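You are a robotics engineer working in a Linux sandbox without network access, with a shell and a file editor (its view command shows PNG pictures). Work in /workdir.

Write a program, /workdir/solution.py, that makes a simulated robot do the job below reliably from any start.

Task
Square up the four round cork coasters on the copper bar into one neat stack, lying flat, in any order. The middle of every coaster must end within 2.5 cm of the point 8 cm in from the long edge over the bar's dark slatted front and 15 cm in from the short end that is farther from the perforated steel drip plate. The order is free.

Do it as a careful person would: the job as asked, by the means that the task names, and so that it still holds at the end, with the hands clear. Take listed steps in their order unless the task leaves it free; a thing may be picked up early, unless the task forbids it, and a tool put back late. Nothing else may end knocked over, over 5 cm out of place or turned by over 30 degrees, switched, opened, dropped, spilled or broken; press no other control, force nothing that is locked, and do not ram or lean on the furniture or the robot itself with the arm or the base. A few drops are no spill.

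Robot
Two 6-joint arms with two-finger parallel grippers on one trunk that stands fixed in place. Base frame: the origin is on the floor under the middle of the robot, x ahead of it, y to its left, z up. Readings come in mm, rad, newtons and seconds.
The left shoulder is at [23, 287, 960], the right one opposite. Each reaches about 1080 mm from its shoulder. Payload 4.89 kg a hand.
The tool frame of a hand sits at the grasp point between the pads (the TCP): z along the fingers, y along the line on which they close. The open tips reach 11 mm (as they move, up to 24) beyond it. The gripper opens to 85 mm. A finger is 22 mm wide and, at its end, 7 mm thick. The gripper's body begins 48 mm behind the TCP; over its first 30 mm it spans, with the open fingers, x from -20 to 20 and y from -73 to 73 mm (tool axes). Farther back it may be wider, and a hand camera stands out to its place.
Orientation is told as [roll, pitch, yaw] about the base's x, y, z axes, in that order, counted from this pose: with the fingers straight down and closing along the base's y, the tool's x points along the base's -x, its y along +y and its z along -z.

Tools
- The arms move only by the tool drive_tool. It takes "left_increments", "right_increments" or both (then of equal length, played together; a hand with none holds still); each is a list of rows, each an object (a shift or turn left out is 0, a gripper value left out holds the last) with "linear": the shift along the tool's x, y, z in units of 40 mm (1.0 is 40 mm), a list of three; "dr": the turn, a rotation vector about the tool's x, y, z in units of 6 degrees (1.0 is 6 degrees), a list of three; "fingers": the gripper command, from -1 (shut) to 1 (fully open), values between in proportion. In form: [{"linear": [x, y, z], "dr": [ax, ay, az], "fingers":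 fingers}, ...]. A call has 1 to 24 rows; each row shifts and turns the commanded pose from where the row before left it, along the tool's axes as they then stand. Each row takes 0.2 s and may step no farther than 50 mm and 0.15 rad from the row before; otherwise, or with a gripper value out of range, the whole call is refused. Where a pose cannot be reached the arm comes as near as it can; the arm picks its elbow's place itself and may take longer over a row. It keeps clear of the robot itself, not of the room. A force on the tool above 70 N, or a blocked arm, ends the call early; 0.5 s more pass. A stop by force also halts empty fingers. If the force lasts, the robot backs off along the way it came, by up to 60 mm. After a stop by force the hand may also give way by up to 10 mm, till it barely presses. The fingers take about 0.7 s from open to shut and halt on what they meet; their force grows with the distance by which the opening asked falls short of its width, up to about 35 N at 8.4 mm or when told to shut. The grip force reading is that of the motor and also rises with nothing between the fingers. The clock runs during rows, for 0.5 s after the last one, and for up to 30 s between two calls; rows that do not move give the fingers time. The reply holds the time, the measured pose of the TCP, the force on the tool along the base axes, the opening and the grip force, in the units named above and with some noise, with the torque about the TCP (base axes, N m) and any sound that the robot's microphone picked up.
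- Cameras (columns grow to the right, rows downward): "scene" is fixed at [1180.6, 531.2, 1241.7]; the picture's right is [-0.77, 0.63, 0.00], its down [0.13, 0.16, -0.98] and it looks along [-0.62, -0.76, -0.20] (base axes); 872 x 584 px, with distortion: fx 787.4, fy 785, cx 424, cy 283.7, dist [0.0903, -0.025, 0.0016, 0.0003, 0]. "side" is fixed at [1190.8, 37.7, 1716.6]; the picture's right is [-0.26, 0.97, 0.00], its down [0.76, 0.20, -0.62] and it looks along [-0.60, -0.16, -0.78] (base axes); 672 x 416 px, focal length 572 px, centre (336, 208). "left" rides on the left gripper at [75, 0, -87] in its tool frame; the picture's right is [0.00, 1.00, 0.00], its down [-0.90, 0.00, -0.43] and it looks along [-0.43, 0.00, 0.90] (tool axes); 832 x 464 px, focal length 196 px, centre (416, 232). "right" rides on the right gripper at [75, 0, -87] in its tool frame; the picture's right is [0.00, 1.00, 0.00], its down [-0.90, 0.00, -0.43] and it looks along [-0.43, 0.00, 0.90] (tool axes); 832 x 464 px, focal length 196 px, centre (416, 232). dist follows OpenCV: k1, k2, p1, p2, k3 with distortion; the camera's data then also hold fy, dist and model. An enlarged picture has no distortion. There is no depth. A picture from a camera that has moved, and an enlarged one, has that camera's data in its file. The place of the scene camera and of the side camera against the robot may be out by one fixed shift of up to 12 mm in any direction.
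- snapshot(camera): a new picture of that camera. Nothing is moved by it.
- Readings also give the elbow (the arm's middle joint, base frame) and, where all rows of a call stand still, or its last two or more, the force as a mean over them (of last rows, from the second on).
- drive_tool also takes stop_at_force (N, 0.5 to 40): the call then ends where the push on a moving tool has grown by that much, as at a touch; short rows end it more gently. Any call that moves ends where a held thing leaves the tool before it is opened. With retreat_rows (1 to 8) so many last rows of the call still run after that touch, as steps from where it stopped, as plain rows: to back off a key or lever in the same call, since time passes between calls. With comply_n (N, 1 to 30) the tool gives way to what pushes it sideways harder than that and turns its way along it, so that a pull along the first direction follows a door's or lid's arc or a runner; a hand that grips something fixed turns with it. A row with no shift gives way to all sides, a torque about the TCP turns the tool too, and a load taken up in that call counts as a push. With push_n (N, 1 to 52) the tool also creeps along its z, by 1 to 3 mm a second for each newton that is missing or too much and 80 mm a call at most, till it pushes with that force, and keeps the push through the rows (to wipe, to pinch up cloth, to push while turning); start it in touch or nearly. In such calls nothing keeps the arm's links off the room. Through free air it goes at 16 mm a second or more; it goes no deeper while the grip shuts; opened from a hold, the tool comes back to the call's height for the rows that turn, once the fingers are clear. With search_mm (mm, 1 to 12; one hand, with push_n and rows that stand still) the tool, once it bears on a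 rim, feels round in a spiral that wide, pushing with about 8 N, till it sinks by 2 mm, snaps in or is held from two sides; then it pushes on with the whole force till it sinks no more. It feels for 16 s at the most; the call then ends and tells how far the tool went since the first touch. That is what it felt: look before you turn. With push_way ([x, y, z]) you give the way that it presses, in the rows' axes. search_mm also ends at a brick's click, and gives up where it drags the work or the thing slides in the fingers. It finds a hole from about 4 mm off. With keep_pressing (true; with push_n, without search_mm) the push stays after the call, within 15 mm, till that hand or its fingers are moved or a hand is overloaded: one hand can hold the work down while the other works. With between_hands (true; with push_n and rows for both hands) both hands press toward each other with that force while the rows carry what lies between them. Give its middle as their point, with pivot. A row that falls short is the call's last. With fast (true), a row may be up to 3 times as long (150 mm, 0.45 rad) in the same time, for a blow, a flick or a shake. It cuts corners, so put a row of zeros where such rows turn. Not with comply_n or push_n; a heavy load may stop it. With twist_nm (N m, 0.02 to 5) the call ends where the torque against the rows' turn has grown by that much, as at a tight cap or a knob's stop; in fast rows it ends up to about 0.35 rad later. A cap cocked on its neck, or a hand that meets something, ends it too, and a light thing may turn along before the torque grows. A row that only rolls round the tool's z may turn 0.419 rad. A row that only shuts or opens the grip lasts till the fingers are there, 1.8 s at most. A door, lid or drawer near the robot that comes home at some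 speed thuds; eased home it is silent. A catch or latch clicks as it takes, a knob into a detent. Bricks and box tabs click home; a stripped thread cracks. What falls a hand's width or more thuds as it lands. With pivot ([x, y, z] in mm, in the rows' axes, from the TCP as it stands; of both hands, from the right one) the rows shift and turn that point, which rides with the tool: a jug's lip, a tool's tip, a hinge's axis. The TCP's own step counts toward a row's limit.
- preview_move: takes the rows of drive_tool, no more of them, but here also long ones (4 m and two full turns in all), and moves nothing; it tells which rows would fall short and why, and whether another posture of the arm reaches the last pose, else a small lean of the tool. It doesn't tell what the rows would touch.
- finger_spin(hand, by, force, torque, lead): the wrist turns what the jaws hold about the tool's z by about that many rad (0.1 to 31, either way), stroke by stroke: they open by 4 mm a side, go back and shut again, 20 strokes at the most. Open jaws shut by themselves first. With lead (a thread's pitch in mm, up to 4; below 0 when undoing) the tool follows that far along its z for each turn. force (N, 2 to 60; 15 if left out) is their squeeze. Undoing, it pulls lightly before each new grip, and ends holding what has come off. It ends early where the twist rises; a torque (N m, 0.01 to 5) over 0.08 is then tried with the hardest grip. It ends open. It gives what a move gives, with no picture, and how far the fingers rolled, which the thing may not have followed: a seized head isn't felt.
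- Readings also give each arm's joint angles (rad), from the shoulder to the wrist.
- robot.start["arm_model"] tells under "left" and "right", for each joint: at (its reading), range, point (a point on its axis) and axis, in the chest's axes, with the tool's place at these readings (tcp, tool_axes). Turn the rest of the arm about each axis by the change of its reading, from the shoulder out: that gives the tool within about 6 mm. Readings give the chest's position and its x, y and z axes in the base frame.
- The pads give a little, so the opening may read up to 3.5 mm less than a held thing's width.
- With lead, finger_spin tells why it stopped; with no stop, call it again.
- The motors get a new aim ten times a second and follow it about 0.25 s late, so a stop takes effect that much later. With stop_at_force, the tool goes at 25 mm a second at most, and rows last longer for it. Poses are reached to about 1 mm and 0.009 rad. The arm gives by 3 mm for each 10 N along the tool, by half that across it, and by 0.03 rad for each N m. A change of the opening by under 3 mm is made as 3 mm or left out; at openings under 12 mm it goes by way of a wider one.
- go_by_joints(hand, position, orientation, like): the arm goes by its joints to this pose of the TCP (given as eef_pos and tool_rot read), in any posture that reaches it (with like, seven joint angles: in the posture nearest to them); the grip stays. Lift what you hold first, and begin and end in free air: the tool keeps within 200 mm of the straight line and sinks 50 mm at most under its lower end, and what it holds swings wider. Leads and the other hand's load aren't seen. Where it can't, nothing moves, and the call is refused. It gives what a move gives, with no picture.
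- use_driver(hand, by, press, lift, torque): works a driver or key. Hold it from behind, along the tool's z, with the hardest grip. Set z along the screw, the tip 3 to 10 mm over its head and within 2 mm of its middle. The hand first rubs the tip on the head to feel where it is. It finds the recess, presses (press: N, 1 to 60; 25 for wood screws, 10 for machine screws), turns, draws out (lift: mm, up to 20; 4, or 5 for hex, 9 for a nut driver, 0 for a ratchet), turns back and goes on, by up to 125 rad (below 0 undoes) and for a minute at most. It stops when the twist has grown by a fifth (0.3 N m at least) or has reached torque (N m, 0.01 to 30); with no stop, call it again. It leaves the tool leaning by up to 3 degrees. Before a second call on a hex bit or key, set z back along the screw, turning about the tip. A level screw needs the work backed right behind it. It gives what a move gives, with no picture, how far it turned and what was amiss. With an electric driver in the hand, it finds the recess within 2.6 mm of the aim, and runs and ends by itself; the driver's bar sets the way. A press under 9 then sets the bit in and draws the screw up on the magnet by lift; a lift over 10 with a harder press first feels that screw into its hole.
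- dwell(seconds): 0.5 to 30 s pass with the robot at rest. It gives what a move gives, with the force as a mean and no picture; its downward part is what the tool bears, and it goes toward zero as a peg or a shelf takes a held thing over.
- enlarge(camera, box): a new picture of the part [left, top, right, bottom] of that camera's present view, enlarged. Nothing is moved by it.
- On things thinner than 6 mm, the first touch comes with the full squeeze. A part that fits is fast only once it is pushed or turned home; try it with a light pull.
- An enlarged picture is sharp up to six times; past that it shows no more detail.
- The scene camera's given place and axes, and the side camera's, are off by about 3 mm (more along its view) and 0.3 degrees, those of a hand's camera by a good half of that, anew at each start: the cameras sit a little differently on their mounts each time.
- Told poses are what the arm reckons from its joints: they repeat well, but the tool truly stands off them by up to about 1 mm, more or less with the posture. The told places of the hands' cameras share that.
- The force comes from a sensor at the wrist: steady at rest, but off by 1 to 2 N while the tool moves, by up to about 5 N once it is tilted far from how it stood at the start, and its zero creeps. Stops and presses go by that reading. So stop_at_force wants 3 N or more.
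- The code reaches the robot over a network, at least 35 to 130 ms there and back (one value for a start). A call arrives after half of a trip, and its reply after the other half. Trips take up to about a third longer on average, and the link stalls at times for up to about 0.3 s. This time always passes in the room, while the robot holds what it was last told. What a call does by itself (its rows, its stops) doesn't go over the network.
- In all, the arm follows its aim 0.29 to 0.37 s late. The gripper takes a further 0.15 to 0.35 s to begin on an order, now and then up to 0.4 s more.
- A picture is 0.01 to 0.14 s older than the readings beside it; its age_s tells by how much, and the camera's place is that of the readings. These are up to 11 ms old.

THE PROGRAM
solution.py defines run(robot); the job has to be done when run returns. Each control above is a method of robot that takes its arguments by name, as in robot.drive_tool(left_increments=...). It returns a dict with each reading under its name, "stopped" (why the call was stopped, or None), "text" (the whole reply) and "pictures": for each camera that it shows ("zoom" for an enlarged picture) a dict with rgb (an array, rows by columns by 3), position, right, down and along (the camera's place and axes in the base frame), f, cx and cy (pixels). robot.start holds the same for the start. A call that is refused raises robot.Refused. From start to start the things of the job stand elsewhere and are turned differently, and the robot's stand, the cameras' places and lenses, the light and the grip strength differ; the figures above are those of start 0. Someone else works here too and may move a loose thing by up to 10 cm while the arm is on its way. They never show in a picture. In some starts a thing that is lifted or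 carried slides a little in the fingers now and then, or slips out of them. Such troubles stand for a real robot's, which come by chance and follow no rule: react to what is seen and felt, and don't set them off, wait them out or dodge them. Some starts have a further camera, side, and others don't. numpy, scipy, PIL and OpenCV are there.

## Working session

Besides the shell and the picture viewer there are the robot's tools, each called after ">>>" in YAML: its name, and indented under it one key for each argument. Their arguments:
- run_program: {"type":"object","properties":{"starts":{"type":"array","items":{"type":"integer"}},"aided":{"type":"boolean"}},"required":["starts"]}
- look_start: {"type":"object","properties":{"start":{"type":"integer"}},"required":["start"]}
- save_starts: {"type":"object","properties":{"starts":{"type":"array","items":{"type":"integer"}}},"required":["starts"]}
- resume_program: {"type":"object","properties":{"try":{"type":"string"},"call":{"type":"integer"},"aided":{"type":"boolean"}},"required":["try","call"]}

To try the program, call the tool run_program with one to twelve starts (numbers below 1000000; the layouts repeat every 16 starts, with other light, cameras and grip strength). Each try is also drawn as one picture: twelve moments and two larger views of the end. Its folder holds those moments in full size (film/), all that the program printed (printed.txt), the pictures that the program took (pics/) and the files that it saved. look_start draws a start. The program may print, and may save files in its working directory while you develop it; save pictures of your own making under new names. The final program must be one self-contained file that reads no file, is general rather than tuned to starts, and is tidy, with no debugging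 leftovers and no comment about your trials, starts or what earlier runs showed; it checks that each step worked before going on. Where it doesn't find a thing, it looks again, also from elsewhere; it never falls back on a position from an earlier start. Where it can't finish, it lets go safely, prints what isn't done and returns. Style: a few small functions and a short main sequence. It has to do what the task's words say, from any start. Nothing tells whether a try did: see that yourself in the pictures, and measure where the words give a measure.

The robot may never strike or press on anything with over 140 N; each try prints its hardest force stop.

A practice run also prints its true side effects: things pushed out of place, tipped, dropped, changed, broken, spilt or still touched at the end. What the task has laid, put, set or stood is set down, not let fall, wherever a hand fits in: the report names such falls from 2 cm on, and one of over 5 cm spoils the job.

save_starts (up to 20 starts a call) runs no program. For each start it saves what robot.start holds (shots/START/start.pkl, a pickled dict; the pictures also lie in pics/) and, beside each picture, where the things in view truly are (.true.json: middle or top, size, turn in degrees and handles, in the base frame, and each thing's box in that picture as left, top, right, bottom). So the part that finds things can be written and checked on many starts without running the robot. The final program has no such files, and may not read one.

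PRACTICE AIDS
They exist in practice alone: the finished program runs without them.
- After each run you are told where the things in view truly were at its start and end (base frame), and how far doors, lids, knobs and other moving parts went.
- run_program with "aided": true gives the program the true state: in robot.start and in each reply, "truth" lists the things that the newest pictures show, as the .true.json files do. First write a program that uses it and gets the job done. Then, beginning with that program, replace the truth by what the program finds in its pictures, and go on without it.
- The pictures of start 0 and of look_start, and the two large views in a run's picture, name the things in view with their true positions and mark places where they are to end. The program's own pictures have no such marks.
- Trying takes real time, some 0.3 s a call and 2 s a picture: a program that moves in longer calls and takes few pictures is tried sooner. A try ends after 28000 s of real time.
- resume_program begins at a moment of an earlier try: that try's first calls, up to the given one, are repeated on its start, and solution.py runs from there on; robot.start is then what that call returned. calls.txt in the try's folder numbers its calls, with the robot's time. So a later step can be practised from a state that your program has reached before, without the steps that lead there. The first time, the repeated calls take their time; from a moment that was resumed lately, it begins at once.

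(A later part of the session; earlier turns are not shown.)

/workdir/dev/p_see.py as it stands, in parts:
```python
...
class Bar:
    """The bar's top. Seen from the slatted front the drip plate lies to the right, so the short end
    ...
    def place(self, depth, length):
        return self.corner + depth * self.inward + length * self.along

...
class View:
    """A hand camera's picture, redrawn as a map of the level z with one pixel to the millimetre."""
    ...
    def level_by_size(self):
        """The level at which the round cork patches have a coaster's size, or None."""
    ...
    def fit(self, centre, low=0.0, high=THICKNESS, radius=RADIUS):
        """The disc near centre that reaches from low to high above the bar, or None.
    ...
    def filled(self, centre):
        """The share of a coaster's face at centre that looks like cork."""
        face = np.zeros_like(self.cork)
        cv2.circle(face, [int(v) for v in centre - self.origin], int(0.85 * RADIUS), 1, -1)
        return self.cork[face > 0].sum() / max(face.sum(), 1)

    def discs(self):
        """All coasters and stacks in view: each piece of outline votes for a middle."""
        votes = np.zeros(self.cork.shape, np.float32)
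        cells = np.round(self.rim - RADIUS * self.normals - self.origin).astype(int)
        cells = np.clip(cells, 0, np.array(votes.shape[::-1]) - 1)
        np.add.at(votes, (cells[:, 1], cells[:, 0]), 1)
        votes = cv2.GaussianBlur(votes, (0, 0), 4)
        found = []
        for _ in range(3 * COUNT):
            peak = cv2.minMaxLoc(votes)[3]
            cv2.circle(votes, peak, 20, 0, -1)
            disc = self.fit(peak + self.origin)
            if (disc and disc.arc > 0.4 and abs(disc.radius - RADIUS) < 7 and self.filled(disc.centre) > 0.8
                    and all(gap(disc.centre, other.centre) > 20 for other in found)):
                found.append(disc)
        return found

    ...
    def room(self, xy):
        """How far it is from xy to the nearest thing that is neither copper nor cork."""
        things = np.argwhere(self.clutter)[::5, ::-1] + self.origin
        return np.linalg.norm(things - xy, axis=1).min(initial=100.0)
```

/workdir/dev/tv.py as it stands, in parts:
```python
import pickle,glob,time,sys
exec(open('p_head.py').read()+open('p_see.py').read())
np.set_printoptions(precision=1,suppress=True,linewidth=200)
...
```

View /tmp/m1.png

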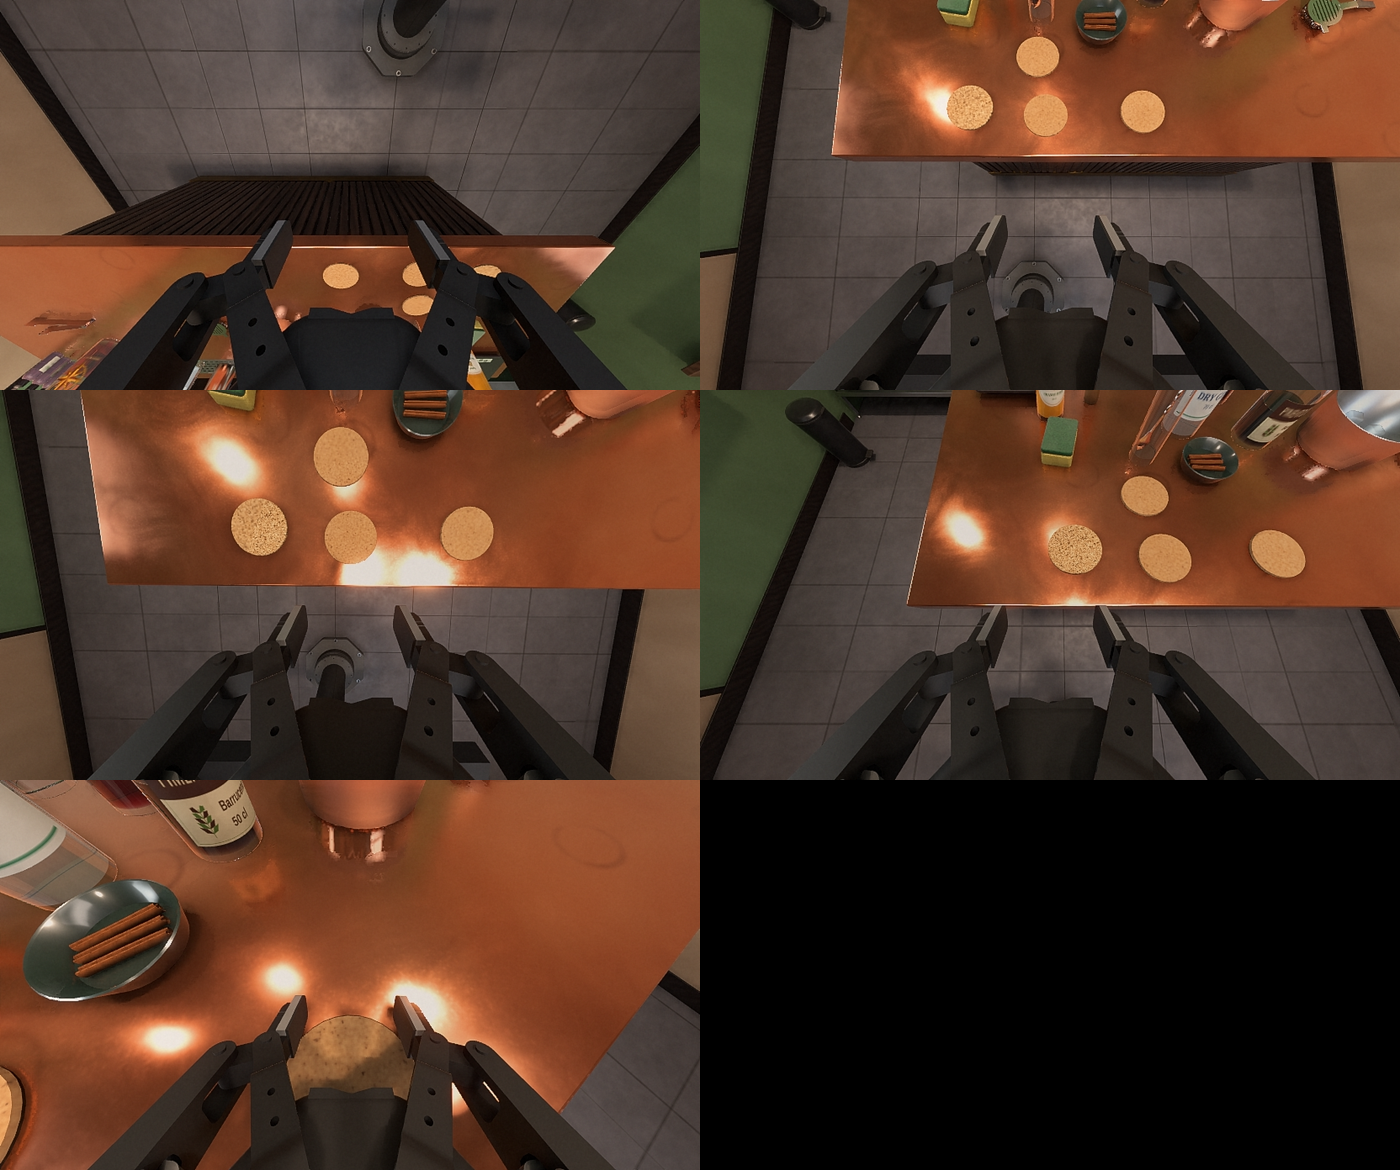

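```bash
cd /workdir/dev; cat > p_head.py <<'E'
"""Stack the four cork coasters near the end of the copper bar.

The coasters are wider than the gripper opens. So the first is slid to the front edge as the foot of
the stack. Each other one is slid part way over that edge, pinched by its faces, laid on the stack
and pushed flush. At last the stack is pushed to its place between two upright fingers, which also
squares it. Every step is chosen from a fresh look at the bar.

Lengths are in mm, angles in degrees, places in the base frame.
"""
from collections import namedtuple

import cv2
import numpy as np
from scipy.spatial.transform import Rotation

COUNT, RADIUS, THICKNESS = 4, 48.0, 5.3   # the coasters
GOAL = (80.0, 150.0)                      # in from the front edge, in from the short end

STACK_DEPTH = 47.0   # the stack is built this far in from the edge
EDGE_DEPTH = 19.0    # a coaster is pinched with its middle this far in
TIP_DEPTH = -8.0     # the level hand's fingertips keep outside the edge
STAND_OFF = -52.0    # ... and outside any overhang while they are empty
FORK = 66.0          # the opening at which two fingertips steer a coaster by its rim
LANDING = 9.0        # they come down this far behind the rim
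ROUNDS = 40

CAMERA = np.array([75.0, 0.0, -87.0])         # points of a hand, in its tool frame
SHUT_TIPS = np.array([0.0, 0.0, 24.0])
FORK_TIPS = np.array([-11.0, 0.0, 17.4])

Disc = namedtuple("Disc", "centre radius arc bulge")


class Unfinished(Exception):
    """The job cannot be carried on."""


class Setback(Exception):
    """A step did not go as planned; the bar has to be looked at again."""


def unit(v):
    return v / max(np.linalg.norm(v), 1e-9)


def gap(a, b):
    return float(np.linalg.norm(a - b))


def bearing(v):
    return float(np.degrees(np.arctan2(v[1], v[0])))


def left_of(v):
    return np.array([-v[1], v[0]])


def passing_gap(start, run, point):
    """How near the line from start to start + run comes to the point."""
    return gap(start + run * np.clip((point - start) @ run / (run @ run), 0, 1), point)


E
cat > p_arm.py <<'E'

# ---------------------------------------------------------------- moving
# A pose holds x, y, z, the lean of the fingers from straight down (toward x and y) and the yaw.
# The yaw is never wrapped, so a move between two poses keeps off the wrist's end stop.

def swing(lean):
    return Rotation.from_rotvec((lean[1], -lean[0], 0), degrees=True).as_matrix()


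def axes(pose):
    spin = Rotation.from_euler("z", pose[5], degrees=True).as_matrix()
    return swing(pose[3:5]) @ spin @ np.diag([-1.0, 1.0, -1.0])


def posed(point, xy, z, lean, yaw):
    """The pose that brings this point of the hand to xy, z."""
    pose = np.array([*xy, z, *lean, yaw], float)
    pose[:3] -= axes(pose) @ point
    return pose


def drawn_back(pose, distance):
    return pose - np.r_[distance * axes(pose)[:, 2], 0, 0, 0]


def rows_between(start, end, count):
    poses = np.linspace(start, end, count + 1)
    return [{"linear": (axes(a).T @ (b - a)[:3] / 40).tolist(),
             "dr": (Rotation.from_matrix(axes(a).T @ axes(b)).as_rotvec(degrees=True) / 6).tolist()}
            for a, b in zip(poses, poses[1:])]


class Hand:
    def __init__(self, robot, name, rest):
        self.robot, self.name, self.rest = robot, name, np.array(rest, float)
        self.reply = robot.start
        self.pose = self.measured(0.0)

    def measured(self, about_yaw):
        turned = Rotation.from_euler("xyz", self.reply[self.name + "_tool_rot"]).as_matrix()
        lean = -unit(turned[:2, 2]) * np.degrees(np.arccos(np.clip(turned[2, 2], -1, 1)))
        yaw = about_yaw + (bearing((swing(lean).T @ turned)[:, 0]) - about_yaw + 180) % 360 - 180
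        return np.array([*self.reply[self.name + "_eef_pos"], *lean, yaw])

    def drive(self, goal, step=35.0, opening=None, **options):
        """Go straight to a pose and tell whether the hand got there."""
        change = goal - self.pose
        turn = np.linalg.norm(change[3:5]) + abs(change[5])
        count = int(np.ceil(max(np.linalg.norm(change[:3]) / step, turn / 7.5, 1)))
        calls = int(np.ceil(count / 24))
        for aim in np.linspace(self.pose, goal, calls + 1)[1:]:
            rows = rows_between(self.pose, aim, int(np.ceil(count / calls)))
            if opening is not None:
                rows[0]["fingers"] = opening / 42.5 - 1
            self.reply = self.robot.drive_tool(**{self.name + "_increments": rows}, **options)
            reached = self.measured(aim[5])
            if self.reply["stopped"] or gap(reached, aim) > 6:
                self.pose = reached
                return False
            self.pose = aim + 0.3 * (reached - aim)
        return True

    def move(self, goal, **options):
        if not self.drive(goal, **options):
            raise Setback(f"the {self.name} hand was stopped")

    def park(self):
        if gap(self.pose, self.rest) > 6:
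            self.move(self.rest)

    def touch_down(self, pose, way):
        """Feel along way past the pose; give how far above the pose something was met, or None."""
        offset = np.r_[way / -way[2], 0, 0, 0]
        if (self.drive(pose - 11 * offset, stop_at_force=4)
                and self.drive(pose + 8 * offset, step=2, stop_at_force=4)):
            return None
        return self.pose[2] - pose[2]

    def grip(self, opening):
        self.reply = self.robot.drive_tool(**{self.name + "_increments": [{"fingers": opening / 42.5 - 1}]})

    def holds_coaster(self):
        return 2 < self.reply[self.name + "_grip_width"] < 9

    def reaches(self, *poses):
        legs = zip((self.pose,) + poses, poses)
        rows = [row for a, b in legs for row in rows_between(a, b, 24 // len(poses))]
        return "fall short" not in self.robot.preview_move(**{self.name + "_increments": rows})["text"]

    def picture(self):
        return self.robot.snapshot(camera=self.name)["pictures"][self.name]

E
cat > p_job.py <<'E'

# ---------------------------------------------------------------- the steps

class Stroke:
    """One straight slide of a coaster or a stack, with the hand leaning over it by tilt."""

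    def __init__(self, hand, centre, target, height, tilt, turns):
        self.hand, self.centre, self.target, self.height = hand, centre, target, height
        self.way = unit(target - centre)
        self.lean, self.yaw = -tilt * self.way, bearing(self.way) + 360 * turns
        self.reach = np.sqrt(RADIUS ** 2 - (FORK / 2) ** 2) + (height - 3.3) * np.tan(np.radians(tilt))

    def pose(self, centre, z, behind=0.0):
        return posed(FORK_TIPS, centre - (self.reach + behind) * self.way, z, self.lean, self.yaw)


class Job:
    def __init__(self, robot):
        self.left = Hand(robot, "left", (520, 380, 1160, 20, 0, 90))
        self.right = Hand(robot, "right", (520, -380, 1160, 10, 0, 90))
        self.bar = self.view = self.stack = None
        self.stacked = 0
        self.chance = np.random.default_rng(0)

    def look(self, x, z, y, heading):
        """Take a picture with the right hand's camera from this place, looking down."""
        self.left.park()
        lean = 20 * np.array([np.cos(np.radians(heading)), np.sin(np.radians(heading))])
        self.right.drive(posed(CAMERA, (x, y), z, lean, heading + 180), opening=FORK)
        return self.right.picture()

    def overviews(self):
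        """Views from over the front edge, from one place after another."""
        for y, heading in VIEWPOINTS:
            x = self.bar.place(25, self.bar.length(np.array([self.bar.corner[0], y])))[0]
            yield View(self.look(x, self.bar.z + 310, y, heading), self.bar.z)

    def coasters(self, view):
        return [disc for disc in view.discs()
                if -20 < self.bar.depth(disc.centre) < 400 and -20 < self.bar.length(disc.centre) < 1200]

    def find_bar(self):
        """Find the bar roughly, feel its height at a bare spot, then measure it from above."""
        self.right.move(self.right.rest)
        for y, heading in VIEWPOINTS:
            picture = self.look(660, 1300, y, heading)
            z = View(picture, picture["position"][2] - 350).level_by_size()
            view = z and View(picture, z)
            self.bar = view and view.bar()
            if self.bar:
                break
        else:
            raise Unfinished("the bar was not found")
        discs = self.coasters(view)
        spots = [self.bar.place(45, length) for length in range(50, 300, 25)]
        self.bar.z = self.feel(max(spots, key=lambda s: min([gap(s, d.centre) for d in discs] + [130])), z - 6, 14)
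        self.bar = next(filter(None, (view.bar() for view in self.overviews())), None)
        if not self.bar:
            raise Unfinished("the bar's corner was not found")

    def hover(self, xy):
        self.right.park()
        self.left.move(posed(SHUT_TIPS, xy, self.bar.z + 130, (0, 0), 0), opening=20)

    def feel(self, xy, lowest, span):
        """The height of what lies at xy, up to span above the lowest that it can be."""
        self.hover(xy)
        above = self.left.pose
        self.left.move(posed(SHUT_TIPS, xy, lowest + span + 25, (0, 0), 0))
        met = not (self.left.drive(posed(SHUT_TIPS, xy, lowest + span + 6, (0, 0), 0), stop_at_force=4)
                   and self.left.drive(posed(SHUT_TIPS, xy, lowest - 10, (0, 0), 0), step=2, stop_at_force=4))
        height = self.left.pose[2] - SHUT_TIPS[2]
        self.left.move(above)
        if not met:
            raise Setback("nothing was felt")
        return height

    def sight(self, view, centre, within, low=0.0, high=THICKNESS):
        """The disc that is expected at centre."""
        disc = view.fit(centre, low, high)
        if not disc or disc.arc < 0.22 or gap(disc.centre, centre) > within or view.filled(disc.centre) < 0.35:
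            raise Setback("a coaster is not where it was expected")
        return disc

    def inspect(self, centre):
        """Count the stack's coasters by its height, and see from above how it lies."""
        top = self.feel(centre, self.bar.z, COUNT * THICKNESS)
        self.stacked = int(round((top - self.bar.z) / THICKNESS))
        self.stack = self.sight(View(self.left.picture(), self.bar.z), centre, 30, high=top - self.bar.z)

    def survey(self):
        """Bring the stack up to date and give the middles of the loose coasters."""
        loose = []
        for self.view in self.overviews():
            discs = self.coasters(self.view)
            if not discs:
                continue
            known = self.stack.centre if self.stack else self.bar.place(*GOAL)
            foot = min(discs, key=lambda disc: gap(disc.centre, known))
            loose = [disc.centre for disc in discs if gap(disc.centre, foot.centre) > 42]
            if len(loose) == COUNT - 1:
                self.stack, self.stacked = foot._replace(bulge=0.0), 1
            elif len(loose) + self.stacked != COUNT or gap(foot.centre, known) > 18:
                self.inspect(foot.centre)
            if len(loose) + self.stacked == COUNT:
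                return loose
        if not loose:
            raise Unfinished(f"only {self.stacked} of the {COUNT} coasters were found")
        return loose

    # ------------------------------------------------------------ sliding

    def stroke_cost(self, centre, target, others):
        """Infinite if the coaster or a finger would meet another coaster; high among the other things."""
        run = target - centre
        way, side = unit(run), left_of(unit(run))
        fingers = [centre - 47 * way + s * 38 * side for s in (-1, 1)]
        for other in others:
            if (passing_gap(centre, run, other) < min(2 * RADIUS + 6, gap(centre, other) - 1)
                    or min(passing_gap(finger, run, other) for finger in fingers) < RADIUS + 12):
                return np.inf
        outline = [centre - back * way + s * wide * side for back, wide in ((61, 40), (16, 73)) for s in (-1, 1)]
        deepest = max(self.bar.depth(point) for point in outline)
        crowded = sum(max(0.0, 25 - self.view.room(point)) for point in outline[:2] if self.bar.depth(point) > 150)
        return np.linalg.norm(run) + 15 * max(0.0, deepest - 240) + 40 * crowded + self.chance.uniform(0, 30)

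    def options(self, centre, targets, others):
        """Slides of one coaster with their costs: straight to a target or, failing that, to a place between."""
        for target in targets:
            yield self.stroke_cost(centre, target, others), centre, target, True
        for angle in np.radians(np.arange(0, 360, 20)):
            step = centre + 60 * np.array([np.cos(angle), np.sin(angle)])
            if 40 < self.bar.depth(step) < max(self.bar.depth(centre), 130) and self.bar.length(step) > 70:
                onward = min([self.stroke_cost(step, target, others) for target in targets] + [1000])
                yield 1500 + self.stroke_cost(centre, step, others) + onward, centre, step, False

    def choose(self, options, hands, tilts, height, usable):
        """The cheapest slide that a hand can reach and that ends at a usable place."""
        ranked = [(cost + 300 * rank, hand, *rest) for cost, *rest in options if cost < np.inf
                  for rank, hand in enumerate(hands)]
        for _, hand, centre, target, direct in sorted(ranked, key=lambda option: option[0]):
            if direct and not usable(target):
                continue
            for tilt, turns in ((tilt, turns) for tilt in tilts for turns in (0, 1, -1)):
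                stroke = Stroke(hand, centre, target, height, tilt, turns)
                start = stroke.pose(centre, self.bar.z, LANDING + 6)
                if (abs(stroke.yaw) < 230 and stroke.lean @ self.bar.inward > -12
                        and hand.reaches(drawn_back(start, 110), start, stroke.pose(target, self.bar.z))):
                    return stroke
        raise Unfinished("a coaster cannot be reached or has no free way")

    def slide(self, stroke, landing=LANDING):
        """Set two fingertips down behind the rim and steer it to the target, checking on the way."""
        hand, z = stroke.hand, self.bar.z
        (self.left if hand is self.right else self.right).park()
        hand.move(drawn_back(stroke.pose(stroke.centre, z, landing), 110), opening=FORK)
        centre = self.sight(View(hand.picture(), z), stroke.centre, 15, high=stroke.height).centre
        start = stroke.pose(centre, z, landing)
        hand.move(drawn_back(start, 60))
        try:
            met = hand.touch_down(start, axes(start)[:, 2])
            if met is not None and met > 3:
                raise Setback("the fingers came down on something")
            level = z + 1.3 + (0.5 if met is None else max(met, -1.5))
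            hand.move(stroke.pose(centre, level, landing))
            for stop in np.linspace(centre, stroke.target, 2 + int(gap(centre, stroke.target) / 80))[1:]:
                self.sight(View(hand.picture(), z), centre, 10, high=stroke.height)
                hand.move(stroke.pose(stop, level), step=12, stop_at_force=10)
                centre = stop
        finally:
            hand.drive(hand.pose + np.r_[-6 * stroke.way, 2, 0, 0, 0], step=4)
            hand.drive(hand.pose + np.r_[0, 0, 25, 0, 0, 0], step=15)
            hand.drive(drawn_back(hand.pose, 90))

    def slide_stack(self, loose):
        """Slide the stack to its goal if it is whole, else to the edge. Upright fingers square it."""
        stack, goal = self.stack, self.bar.place(*GOAL)
        if not loose and gap(stack.centre, goal) > 22:
            targets, usable = [goal], lambda xy: True
        else:
            targets = [self.bar.place(STACK_DEPTH, GOAL[1] + shift) for shift in range(0, 150, 15)]
            targets, usable = [xy for xy in targets if gap(xy, stack.centre) > 22], self.can_pinch
        options = [(cost + 2 * gap(target, goal), centre, target, direct)
                   for cost, centre, target, direct in self.options(stack.centre, targets, loose)]
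        tilts = (45, 0) if self.stacked == 1 else (0, 20, 45)
        self.right.park()
        stroke = self.choose(options, (self.left, self.right), tilts, self.stacked * THICKNESS, usable)
        self.stacked = 0
        self.slide(stroke, LANDING + max(stack.bulge, 0))
        self.stack = stack._replace(centre=stroke.target)

    def slide_to_edge(self, loose):
        foot = self.stack.centre
        targets = [self.bar.place(EDGE_DEPTH, self.bar.length(foot) + shift) for shift in range(125, 600, 10)]
        options = []
        for centre in loose:
            others = [foot] + [other for other in loose if other is not centre]
            options += [(cost + 0.8 * gap(target, foot), centre, target, direct)
                        for cost, _, target, direct in self.options(centre, targets, others)]
        self.slide(self.choose(options, (self.right, self.left), (45, 0), THICKNESS, self.can_pinch))

    # ------------------------------------------------------------ stacking

    def level_pose(self, depth, length, height):
        """The left hand pointing at the bar's edge, closing up and down, with its tips at this place."""
        bar = self.bar
        return posed(SHUT_TIPS, bar.place(depth, length), bar.z + height, 90 * bar.inward, bearing(bar.inward) + 90)

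    def can_pinch(self, xy):
        length = self.bar.length(xy)
        return self.left.reaches(self.level_pose(STAND_OFF, max(min(length, 250), 0), 40),
                                 self.level_pose(STAND_OFF, length, 3), self.level_pose(TIP_DEPTH, length, 3))

    def transfer(self, centre):
        """Pinch an overhanging coaster, carry it low along the edge and lay it on the stack."""
        hand, bar, at = self.left, self.bar, self.level_pose
        top = self.stacked * THICKNESS + 0.5
        source, home = bar.length(centre), bar.length(self.stack.centre)
        tips, rim = min(TIP_DEPTH, bar.depth(centre) - 27), bar.depth(self.stack.centre) - RADIUS - 1
        hand.move(at(STAND_OFF, home, 40), opening=30)
        hand.move(at(STAND_OFF, source, 3.5))
        try:
            hand.move(at(tips, source, 3.5), stop_at_force=6)
            hand.grip(0)
            if not hand.holds_coaster():
                raise Setback("the pinch missed")
            self.sight(View(self.right.picture(), bar.z), centre, 12)
            hand.move(at(tips, source, 12), step=5)
            hand.move(at(TIP_DEPTH, min(source, home + 115), 12), step=15)
            hand.move(at(TIP_DEPTH, min(source, home + 105), top + 9), step=8)
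            hand.move(at(min(TIP_DEPTH, rim - 7), home, top + 9), step=15)
            view = View(self.right.picture(), bar.z)
            stack = self.sight(view, self.stack.centre, 12, high=top)
            held = self.sight(view, bar.place(min(TIP_DEPTH, rim - 7) + 27, home), 20, top + 6, top + 12)
            aim = home + bar.length(stack.centre) - bar.length(held.centre)
            hand.move(at(min(TIP_DEPTH, rim - 7), aim, top + 3.5), step=3)
        except Setback:
            self.put_back(source, home, top)
            raise
        self.stacked = 0
        self.let_go()
        hand.grip(0)
        hand.move(at(STAND_OFF, home, top + 2.5))
        hand.drive(at(rim, home, top + 2.5), stop_at_force=6)
        hand.move(at(STAND_OFF, home, top + 2.5))

    def put_back(self, source, home, top):
        """Return a coaster that is still held; lower the fingers clear of one that has slipped."""
        hand, bar = self.left, self.bar
        here = hand.pose[:2] + SHUT_TIPS[2] * bar.inward
        depth, length = bar.depth(here), bar.length(here)
        if hand.holds_coaster():
            hand.drive(self.level_pose(depth, source, hand.pose[2] - bar.z), step=15)
            length = source
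        hand.drive(self.level_pose(depth, length, 3.5 + (top if length < home + 60 else 0)), step=3, stop_at_force=6)
        self.let_go()

    def let_go(self):
        self.left.grip(17)
        self.left.drive(drawn_back(self.left.pose, 45), step=10)

    # ------------------------------------------------------------ the order of the steps

    def step(self):
        """Look, do the next thing, and tell whether the job is done."""
        loose = self.survey()
        stack, bar = self.stack, self.bar
        neat = stack.bulge < 5
        if not loose and neat and gap(stack.centre, bar.place(*GOAL)) < 12:
            return True
        if not (loose and neat and 35 < bar.depth(stack.centre) < 55 and 70 < bar.length(stack.centre) < 300
                and self.can_pinch(stack.centre)):
            self.slide_stack(loose)
            return False
        ready = [xy for xy in loose if bar.depth(xy) < EDGE_DEPTH + 8
                 and bar.length(xy) > bar.length(stack.centre) + 100 and self.can_pinch(xy)]
        if ready:
            self.transfer(min(ready, key=bar.length))
        else:
            self.slide_to_edge(loose)
        return False

    def finish(self):
        self.find_bar()
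        trouble = "too many steps"
        for _ in range(ROUNDS):
            try:
                if self.step():
                    return
            except Setback as setback:
                trouble = setback
        raise Unfinished(trouble)


def run(robot):
    job = Job(robot)
    try:
        job.finish()
    except (Unfinished, Setback, robot.Refused) as trouble:
        print(f"The coasters are not stacked at their place: {trouble}.")
    for hand in (job.left, job.right):
        hand.drive(hand.rest)
E
python3 - <<'E'
s=open('p_head.py').read()
s=s.replace("ROUNDS = 40\n","ROUNDS = 40\nVIEWPOINTS = ((-70, 0), (30, 0), (-260, -18), (-120, 0))   # the camera's y, the hand's heading\n")
open('p_head.py','w').write(s)
E
cat > p_dbg.py <<'E'


# ================= development logging (not part of the final program)
import pickle as _pk, traceback as _tb
_LOG = open('log.txt', 'w', buffering=1)
_run = run
class _Spy:
    def __init__(s, r): s.r, s.start, s.Refused, s.n, s.last, s.t = r, r.start, r.Refused, 0, None, 0
    def __getattr__(s, name):
        def call(**kw):
            s.n += 1
            r = getattr(s.r, name)(**kw)
            s.t = r.get('t', s.t)
            tr = r.get('truth'); tr = tr['things'] if isinstance(tr, dict) else tr
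            if name == 'drive_tool':
                h = 'left' if 'left_increments' in kw else 'right'
                print(f"  {s.n} t={r['t']:.1f} {h[0]} n{len(kw[h+'_increments'])}", r[h+'_eef_pos'], r[h+'_tool_rot'], 'F', r[h+'_ft_force'], 'w', r[h+'_grip_width'], (r['stopped'] or '')[:110], 'OUTOFREACH' if 'out of reach' in r['text'] else '', file=_LOG)
            elif name == 'snapshot':
                cs = [(*t['centre'], t['tilt']) for t in tr or [] if 'coaster' in t['name']]
                print(f"  {s.n} snap {kw['camera']}", cs, file=_LOG)
            elif name == 'preview_move' and 'fall short' in r['text']:
                print(f"  {s.n} preview", r['text'][:150], file=_LOG)
            return r
        return call
def _fmt(v):
    if isinstance(v, Disc): return f"Disc({np.round(v.centre,1)} r{v.radius:.1f} a{v.arc:.2f} b{v.bulge:.1f})"
    if isinstance(v, Bar): return f"Bar({np.round(v.corner,1)} {bearing(v.inward):.2f} z{v.z:.1f})"
    if isinstance(v, Stroke): return f"Stroke({v.hand.name} {np.round(v.centre)}->{np.round(v.target)} lean{np.linalg.norm(v.lean):.0f} yaw{v.yaw:.0f})"
    if isinstance(v, np.ndarray): return str(np.round(v,1))
    if isinstance(v, (list, tuple)): return '['+', '.join(_fmt(x) for x in v[:6])+']'
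    if isinstance(v, float): return f'{v:.1f}'
    if isinstance(v, (View, Hand, Job)): return '.'
    return str(v)
def _wrap(owner, name, enter=False):
    f = getattr(owner, name) if owner else globals()[name]
    def g(*a, **k):
        head = f"{name}({', '.join(_fmt(x) for x in a)})"
        if enter: print('>', head, file=_LOG)
        try: r = f(*a, **k)
        except Exception as e:
            print('!', head, type(e).__name__, e, file=_LOG); raise
        if not enter: print('=', head, _fmt(r), file=_LOG)
        return r
    if owner: setattr(owner, name, g)
    else: globals()[name] = g
for _n in ('slide', 'transfer', 'put_back', 'slide_stack'): _wrap(Job, _n, True)
for _n in ('feel', 'sight', 'survey', 'coasters', 'step'): _wrap(Job, _n)
_wrap(View, 'bar'); _wrap(View, 'level_by_size'); _wrap(Hand, 'touch_down')
def run(robot):
    spy = _Spy(robot)
    try: _run(spy)
    except Exception: print(_tb.format_exc())
    _LOG.flush()
    lines = open('log.txt').read().splitlines()
    print('t', spy.t, 'calls', spy.n, 'steps', sum(' step(' in l for l in lines), [l[:90] for l in lines if l.startswith('!') and 'step(' not in l][:8])
E
cat > build.sh <<'E'
#!/bin/sh
cd /workdir/dev
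cat p_head.py p_see.py p_arm.py p_job.py > ../solution.py
[ "$1" = dbg ] && cat p_dbg.py >> ../solution.py
python3 -c "exec(open('../solution.py').read().replace(\"open('log.txt'\",\"open('/tmp/log.txt'\"))"; wc -l ../solution.py
E
chmod +x build.sh; ./build.sh dbg
```

```text
654 ../solution.py
```

>>> run_program:
  starts: [16]
  aided: true

```text
start 16: the program ran to its end; ended at 334 s after 203 calls; force stops 0; side effects: none; picture: runs/007_start16/film.png
truly, at the start (base frame, mm): coaster middle [750.0, 18.0, 948.0], turned 65.0 degrees; copper bar top top [1010.0, -625.0, 945.0], turned -90.0 degrees; cork coaster middle [739.0, -172.0, 947.0], turned 3.0 degrees; cork coaster middle [786.0, -310.0, 947.0], turned -65.0 degrees; cork coaster middle [880.0, -160.0, 947.0], turned -90.0 degrees; cinnamon stick middle [970.0, -280.0, 954.0], turned -93.0 degrees; cinnamon stick middle [985.0, -280.0, 954.0], turned -90.0 degrees; garnish dish middle [985.0, -280.0, 956.0], turned -90.0 degrees; bar spoon middle [1010.0, -175.0, 1106.0], turned -90.0 degrees; cinnamon stick middle [1000.0, -280.0, 954.0], turned -87.0 degrees
truly, at the end (base frame, mm): coaster middle [761.0, 156.0, 948.0], turned 66.0 degrees; copper bar top top [1010.0, -625.0, 945.0], turned -90.0 degrees; cork coaster middle [759.0, 155.0, 953.0], turned 1.0 degrees; cork coaster middle [759.0, 154.0, 958.0], turned -63.0 degrees; cork coaster middle [759.0, 154.0, 963.0], turned -92.0 degrees
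t 333.6 calls 203 steps 9 []
```

```bash
cd /workdir; grep -v "^  [0-9]* t=" runs/007_start16/log.txt | cut -c1-230
```

```text
  4 snap right [(750.0, 18.0, 948.0, 0), (739.0, -172.0, 947.0, 0), (786.0, -310.0, 947.0, 0), (880.0, -160.0, 947.0, 0)]
= level_by_size(.) 945.0
= bar(.) Bar([680.7 303.6] -0.38 z945.0)
= coasters(., .) [Disc([ 786.4 -312.5] r46.5 a1.00 b1.0), Disc([ 882.  -161.2] r46.9 a1.00 b0.9), Disc([751.   19.9] r50.3 a1.00 b0.5), Disc([ 738.5 -172.1] r46.8 a0.88 b8.5)]
= feel(., [725.3 253.3], 939.0, 14) 945.1
  13 snap right [(750.0, 18.0, 948.0, 0), (739.0, -172.0, 947.0, 0), (786.0, -310.0, 947.0, 0), (880.0, -160.0, 947.0, 0)]
= bar(.) Bar([681.3 304.3] -0.38 z945.1)
  15 snap right [(750.0, 18.0, 948.0, 0), (739.0, -172.0, 947.0, 0), (786.0, -310.0, 947.0, 0), (880.0, -160.0, 947.0, 0)]
= coasters(., .) [Disc([ 881.9 -161.3] r47.0 a1.00 b0.7), Disc([ 786.2 -312.7] r46.5 a1.00 b1.2), Disc([ 738.  -171.7] r47.1 a1.00 b1.7), Disc([750.4  20.3] r50.4 a1.00 b0.6)]
= survey(.) [[ 881.9 -161.3], [ 786.2 -312.7], [ 738.  -171.7]]
> slide_stack(., [[ 881.9 -161.3], [ 786.2 -312.7], [ 738.  -171.7]])
> slide(., Stroke(left [750.  20.]->[727. 124.] lean45 yaw103), 9.0)
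  20 snap left [(750.0, 18.0, 948.0, 0), (739.0, -172.0, 947.0, 0), (786.0, -310.0, 947.0, 0), (880.0, -160.0, 947.0, 0)]
= sight(., ., [750.4  20.3], 15) Disc([748.7  16.1] r49.6 a1.00 b0.8)
= touch_down(., [757.8 -24.2 965.2   9.9 -43.9 102.7], [ 0.2 -0.7 -0.7]) 0.0
  25 snap left [(750.0, 18.0, 948.0, 0), (739.0, -172.0, 947.0, 0), (786.0, -310.0, 947.0, 0), (880.0, -160.0, 947.0, 0)]
= sight(., ., [748.7  16.1], 10) Disc([750.4  15.7] r48.0 a0.36 b0.9)
  27 snap left [(737.0, 74.0, 948.0, 0), (739.0, -172.0, 947.0, 0), (786.0, -310.0, 947.0, 0), (880.0, -160.0, 947.0, 0)]
= sight(., ., [737.9  70. ], 10) Disc([740.  73.] r48.0 a0.36 b1.3)
= step(.) False
  34 snap right [(726.0, 129.0, 948.0, 0), (739.0, -172.0, 947.0, 0), (786.0, -310.0, 947.0, 0), (880.0, -160.0, 947.0, 0)]
= coasters(., .) [Disc([ 881.9 -161.1] r47.0 a1.00 b0.7), Disc([ 786.3 -312.5] r46.5 a1.00 b1.1), Disc([ 738.3 -171.6] r47.0 a1.00 b1.4), Disc([726.4 133.5] r50.8 a1.00 b0.7)]
= survey(.) [[ 881.9 -161.1], [ 786.3 -312.5], [ 738.3 -171.6]]
> slide(., Stroke(right [ 738. -172.]->[ 697. -111.] lean45 yaw124))
  39 snap right [(726.0, 129.0, 948.0, 0), (739.0, -172.0, 947.0, 0), (786.0, -310.0, 947.0, 0), (880.0, -160.0, 947.0, 0)]
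= sight(., ., [ 738.3 -171.6], 15) Disc([ 738.4 -170.6] r47.2 a0.97 b1.1)
= touch_down(., [ 761.6 -204.8  965.2   25.2  -37.3  124.1], [ 0.4 -0.6 -0.7]) -0.1
  44 snap right [(726.0, 129.0, 948.0, 0), (739.0, -172.0, 947.0, 0), (786.0, -310.0, 947.0, 0), (880.0, -160.0, 947.0, 0)]
= sight(., ., [ 738.4 -170.6], 10) Disc([ 737.5 -168.4] r48.0 a0.44 b1.3)
= step(.) False
  50 snap right [(726.0, 129.0, 948.0, 0), (697.0, -112.0, 947.0, 0), (786.0, -310.0, 947.0, 0), (880.0, -160.0, 947.0, 0)]
= coasters(., .) [Disc([ 786.1 -312.8] r46.6 a1.00 b1.1), Disc([ 881.6 -161.4] r47.0 a1.00 b0.8), Disc([ 697.  -110.4] r48.3 a1.00 b2.2), Disc([725.9 133. ] r50.9 a1.00 b0.7)]
= survey(.) [[ 786.1 -312.8], [ 881.6 -161.4], [ 697.  -110.4]]
> transfer(., [ 697.  -110.4])
  57 snap right [(726.0, 129.0, 948.0, 0), (697.0, -112.0, 949.0, 0), (786.0, -310.0, 947.0, 0), (880.0, -160.0, 947.0, 0)]
= sight(., ., [ 697.  -110.4], 12) Disc([ 697.  -110.5] r48.5 a0.85 b1.9)
  62 snap right [(726.0, 129.0, 948.0, 0), (698.0, 132.0, 961.0, 0), (786.0, -310.0, 947.0, 0), (880.0, -160.0, 947.0, 0)]
= sight(., ., [725.9 133. ], 12) Disc([729.3 131.8] r48.0 a0.62 b31.5)
= sight(., ., [696.9 133.2], 20, 11.8, 17.8) Disc([697.8 136.3] r48.0 a0.47 b30.3)
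= step(.) False
  72 snap right [(727.0, 128.0, 948.0, 0), (725.0, 128.0, 953.0, 0), (786.0, -310.0, 947.0, 0), (880.0, -160.0, 947.0, 0)]
= coasters(., .) [Disc([ 786.  -312.7] r46.6 a1.00 b1.0), Disc([ 881.7 -161.3] r47.0 a1.00 b0.7), Disc([726.7 133.6] r50.8 a1.00 b0.8)]
= feel(., [726.7 133.6], 945.1, 21.2) 956.2
  79 snap left [(727.0, 128.0, 948.0, 0), (725.0, 128.0, 953.0, 0), (786.0, -310.0, 947.0, 0), (880.0, -160.0, 947.0, 0)]
= sight(., ., [726.7 133.6], 30) Disc([723.3 130.2] r48.0 a1.00 b0.8)
= survey(.) [[ 786.  -312.7], [ 881.7 -161.3]]
> slide(., Stroke(right [ 786. -313.]->[ 697. -135.] lean45 yaw116))
  85 snap right [(727.0, 128.0, 948.0, 0), (725.0, 128.0, 953.0, 0), (786.0, -310.0, 947.0, 0), (880.0, -160.0, 947.0, 0)]
= sight(., ., [ 786.  -312.7], 15) Disc([ 786.1 -308.3] r47.0 a1.00 b0.8)
= touch_down(., [ 804.6 -345.3  965.2   20.1  -40.3  116.5], [ 0.3 -0.6 -0.7]) -0.1
  90 snap right [(727.0, 128.0, 948.0, 0), (725.0, 128.0, 953.0, 0), (786.0, -310.0, 947.0, 0), (880.0, -160.0, 947.0, 0)]
= sight(., ., [ 786.1 -308.3], 10) Disc([ 784.8 -307.3] r48.0 a0.44 b2.0)
  92 snap right [(727.0, 128.0, 948.0, 0), (725.0, 128.0, 953.0, 0), (756.0, -251.0, 947.0, 0), (880.0, -160.0, 947.0, 0)]
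= sight(., ., [ 756.5 -250.4], 10) Disc([ 754.2 -248.6] r48.0 a0.36 b0.6)
  94 snap right [(727.0, 128.0, 948.0, 0), (725.0, 128.0, 953.0, 0), (727.0, -193.0, 947.0, 0), (880.0, -160.0, 947.0, 0)]
= sight(., ., [ 726.9 -192.5], 10) Disc([ 725.7 -190.5] r48.0 a0.36 b0.6)
= step(.) False
  100 snap right [(727.0, 128.0, 948.0, 0), (725.0, 128.0, 953.0, 0), (697.0, -135.0, 947.0, 0), (880.0, -160.0, 947.0, 0)]
= coasters(., .) [Disc([ 881.9 -161.2] r47.1 a1.00 b0.8), Disc([ 696.3 -134.4] r47.0 a1.00 b1.0), Disc([726.7 133.8] r50.7 a1.00 b0.8)]
= survey(.) [[ 881.9 -161.2], [ 696.3 -134.4]]
> transfer(., [ 696.3 -134.4])
  107 snap right [(727.0, 128.0, 948.0, 0), (725.0, 128.0, 953.0, 0), (697.0, -135.0, 948.0, 0), (880.0, -160.0, 947.0, 0)]
= sight(., ., [ 696.3 -134.4], 12) Disc([ 696.3 -134.5] r47.0 a0.86 b1.0)
  112 snap right [(727.0, 128.0, 948.0, 0), (725.0, 128.0, 953.0, 0), (695.0, 130.0, 964.0, 1), (880.0, -160.0, 947.0, 0)]
= sight(., ., [723.3 130.2], 12) Disc([727.9 130.8] r48.0 a0.64 b32.1)
= sight(., ., [694.3 130.4], 20, 17.1, 23.1) Disc([695.6 133.2] r48.0 a0.47 b31.2)
= step(.) False
  122 snap right [(727.0, 128.0, 948.0, 0), (725.0, 128.0, 953.0, 0), (721.0, 128.0, 958.0, 0), (880.0, -160.0, 947.0, 0)]
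= coasters(., .) [Disc([ 881.8 -161.4] r47.1 a1.00 b0.8), Disc([724.9 136.5] r52.6 a1.00 b1.6)]
= feel(., [724.9 136.5], 945.1, 21.2) 961.2
  129 snap left [(727.0, 128.0, 948.0, 0), (725.0, 128.0, 953.0, 0), (721.0, 128.0, 958.0, 0), (880.0, -160.0, 947.0, 0)]
= sight(., ., [724.9 136.5], 30) Disc([720.7 130.3] r47.7 a1.00 b1.0)
= survey(.) [[ 881.8 -161.4]]
> slide(., Stroke(right [ 882. -161.]->[ 697. -155.] lean45 yaw178))
  135 snap right [(727.0, 128.0, 948.0, 0), (725.0, 128.0, 953.0, 0), (721.0, 128.0, 958.0, 0), (880.0, -160.0, 947.0, 0)]
= sight(., ., [ 881.8 -161.4], 15) Disc([ 878.4 -159.1] r47.3 a1.00 b0.7)
= touch_down(., [ 919.7 -160.6  965.2   45.    -1.6  177.9], [ 0.7 -0.  -0.7]) -0.3
  140 snap right [(727.0, 128.0, 948.0, 0), (725.0, 128.0, 953.0, 0), (721.0, 128.0, 958.0, 0), (880.0, -160.0, 947.0, 0)]
= sight(., ., [ 878.4 -159.1], 10) Disc([ 876.  -159.6] r48.0 a0.40 b0.7)
  142 snap right [(727.0, 128.0, 948.0, 0), (725.0, 128.0, 953.0, 0), (721.0, 128.0, 958.0, 0), (817.0, -157.0, 947.0, 0)]
= sight(., ., [ 818.  -157.6], 10) Disc([ 814.1 -153.5] r48.0 a0.39 b0.8)
  144 snap right [(727.0, 128.0, 948.0, 0), (725.0, 128.0, 953.0, 0), (721.0, 128.0, 958.0, 0), (757.0, -156.0, 947.0, 0)]
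= sight(., ., [ 757.6 -156.1], 10) Disc([ 754.  -156.1] r48.0 a0.36 b0.7)
= step(.) False
  150 snap right [(727.0, 128.0, 948.0, 0), (725.0, 128.0, 953.0, 0), (721.0, 128.0, 958.0, 0), (697.0, -154.0, 947.0, 0)]
= coasters(., .) [Disc([ 695.6 -153.6] r46.8 a1.00 b1.6), Disc([724.8 136. ] r52.6 a1.00 b1.6)]
= survey(.) [[ 695.6 -153.6]]
> transfer(., [ 695.6 -153.6])
  157 snap right [(727.0, 128.0, 948.0, 0), (725.0, 128.0, 953.0, 0), (721.0, 128.0, 958.0, 0), (697.0, -154.0, 948.0, 0)]
= sight(., ., [ 695.6 -153.6], 12) Disc([ 696.2 -153.6] r46.8 a0.85 b1.7)
  162 snap right [(727.0, 128.0, 948.0, 0), (725.0, 128.0, 953.0, 0), (721.0, 128.0, 958.0, 0), (693.0, 131.0, 971.0, 0)]
= sight(., ., [720.7 130.3], 12) Disc([726.7 129.9] r48.0 a0.64 b34.4)
= sight(., ., [691.7 130.4], 20, 22.4, 28.4) Disc([693.8 134.9] r48.0 a0.49 b34.1)
= step(.) False
  172 snap right [(727.0, 128.0, 948.0, 0), (725.0, 128.0, 953.0, 0), (721.0, 128.0, 958.0, 0), (719.0, 125.0, 963.0, 0)]
= coasters(., .) [Disc([723.8 137.4] r53.8 a0.93 b1.7)]
= feel(., [723.8 137.4], 945.1, 21.2) 965.8
  179 snap left [(727.0, 128.0, 948.0, 0), (725.0, 128.0, 953.0, 0), (721.0, 128.0, 958.0, 0), (719.0, 125.0, 963.0, 0)]
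= sight(., ., [723.8 137.4], 30) Disc([718.3 128.5] r47.8 a1.00 b1.4)
= survey(.) []
> slide_stack(., [])
> slide(., Stroke(left [718. 128.]->[760. 154.] lean0 yaw31), 10.4)
  182 snap left [(727.0, 128.0, 948.0, 0), (725.0, 128.0, 953.0, 0), (721.0, 128.0, 958.0, 0), (719.0, 125.0, 963.0, 0)]
= sight(., ., [718.3 128.5], 15) Disc([719.2 126. ] r44.5 a0.96 b2.9)
= touch_down(., [671.   97.  962.5   0.    0.   31.1], [ 0.  0. -1.]) 0.0
  187 snap left [(727.0, 128.0, 948.0, 0), (725.0, 128.0, 953.0, 0), (721.0, 128.0, 958.0, 0), (719.0, 125.0, 963.0, 0)]
= sight(., ., [719.2 126. ], 10) Disc([724.5 130.3] r48.0 a0.50 b3.6)
= step(.) False
  194 snap right [(761.0, 156.0, 948.0, 0), (759.0, 155.0, 953.0, 0), (759.0, 154.0, 958.0, 0), (759.0, 154.0, 963.0, 0)]
= coasters(., .) [Disc([762.9 166.5] r53.7 a0.96 b1.9)]
= feel(., [762.9 166.5], 945.1, 21.2) 965.8
  201 snap left [(761.0, 156.0, 948.0, 0), (759.0, 155.0, 953.0, 0), (759.0, 154.0, 958.0, 0), (759.0, 154.0, 963.0, 0)]
= sight(., ., [762.9 166.5], 30) Disc([756.8 156.3] r47.2 a1.00 b1.2)
= survey(.) []
= step(.) True
```

View /workdir/runs/007_start16/film.png

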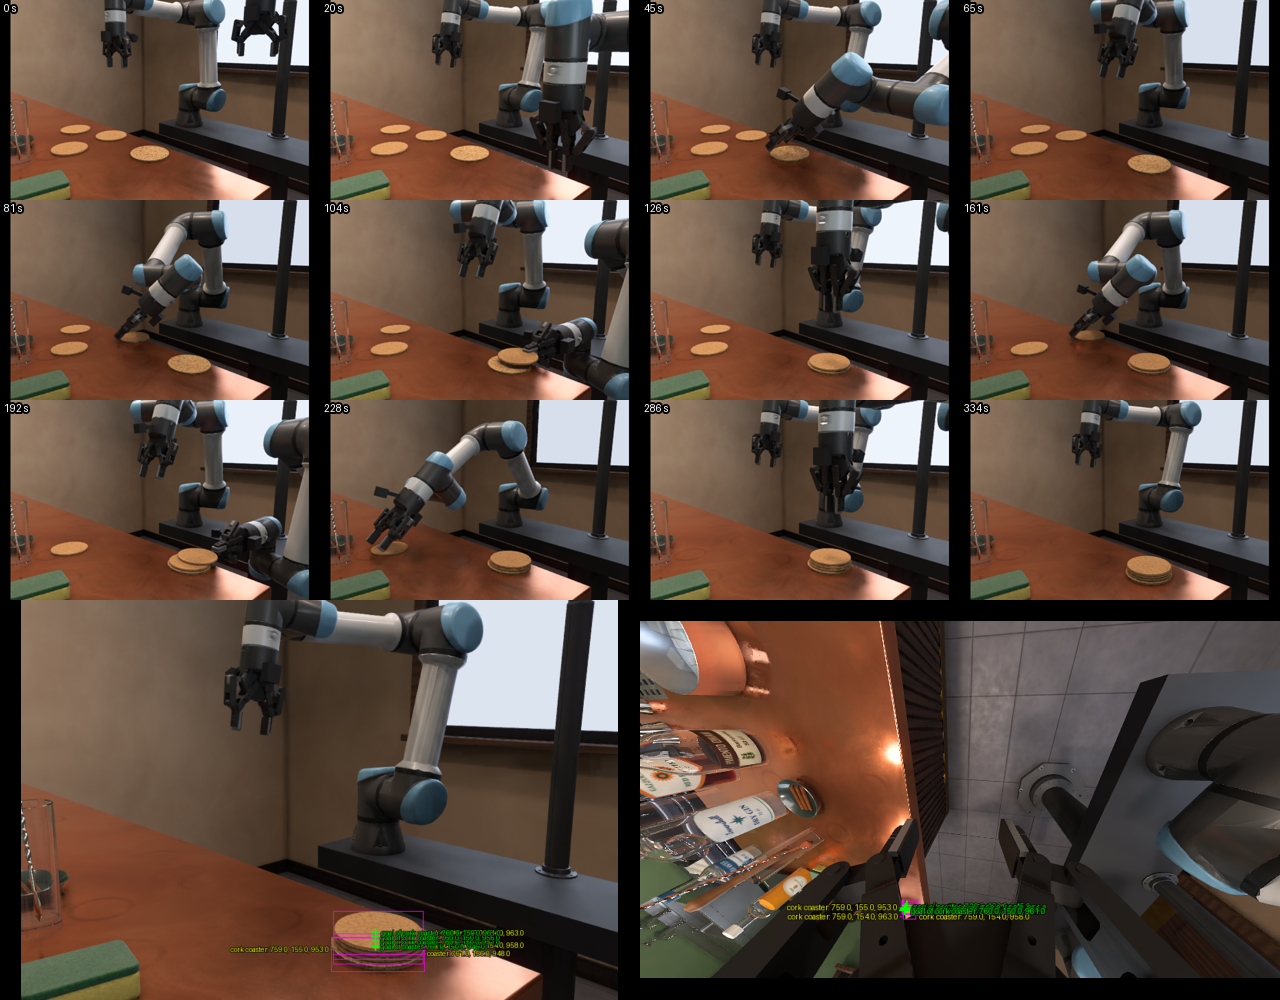

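```bash
cd /workdir/dev
sed -i 's/bar.depth(self.stack.centre) - RADIUS - 1$/bar.depth(self.stack.centre) - RADIUS + 1.5/; s/rim - 7/rim - 9/g' p_job.py
sed -i 's/abs(disc.radius - RADIUS) < 7/-7 < disc.radius - RADIUS < 12/' p_see.py
cat > lg.sh <<'E'
#!/bin/sh
# brief log of one run
grep -E "^(>|!|= survey|= feel|= bar)|OUTOFREACH|stopped|preview" $1/log.txt | grep -v "step(" | grep -v "stopped in row.*push on" | cut -c1-${2:-170}
E
chmod +x lg.sh; ./build.sh dbg; grep stopped ../runs/007_start16/log.txt | head -3
```

```text
654 ../solution.py
  9 t=23.8 l n16 [725.5, 253.5, 969.1] [-0.002, 0.002, -0.002] F [-0.3, 0.2, 1.5] w 20.3 stopped in row 10 (left hand): the force on the tool changed by as much as was asked; the commanded pose now l 
  23 t=47.8 l n14 [757.5, -24.6, 965.2] [0.0, 0.784, 1.792] F [-1.4, -1.3, 1.8] w 66.1 stopped in row 11 (left hand): the force on the tool changed by as much as was asked; the commanded pose now l 
  42 t=75.9 r n14 [762.0, -205.2, 965.1] [0.002, 0.791, 2.168] F [-1.6, 1.9, 0.6] w 66.5 stopped in row 11 (right hand): the force on the tool changed by as much as was asked; the commanded pose now  
```

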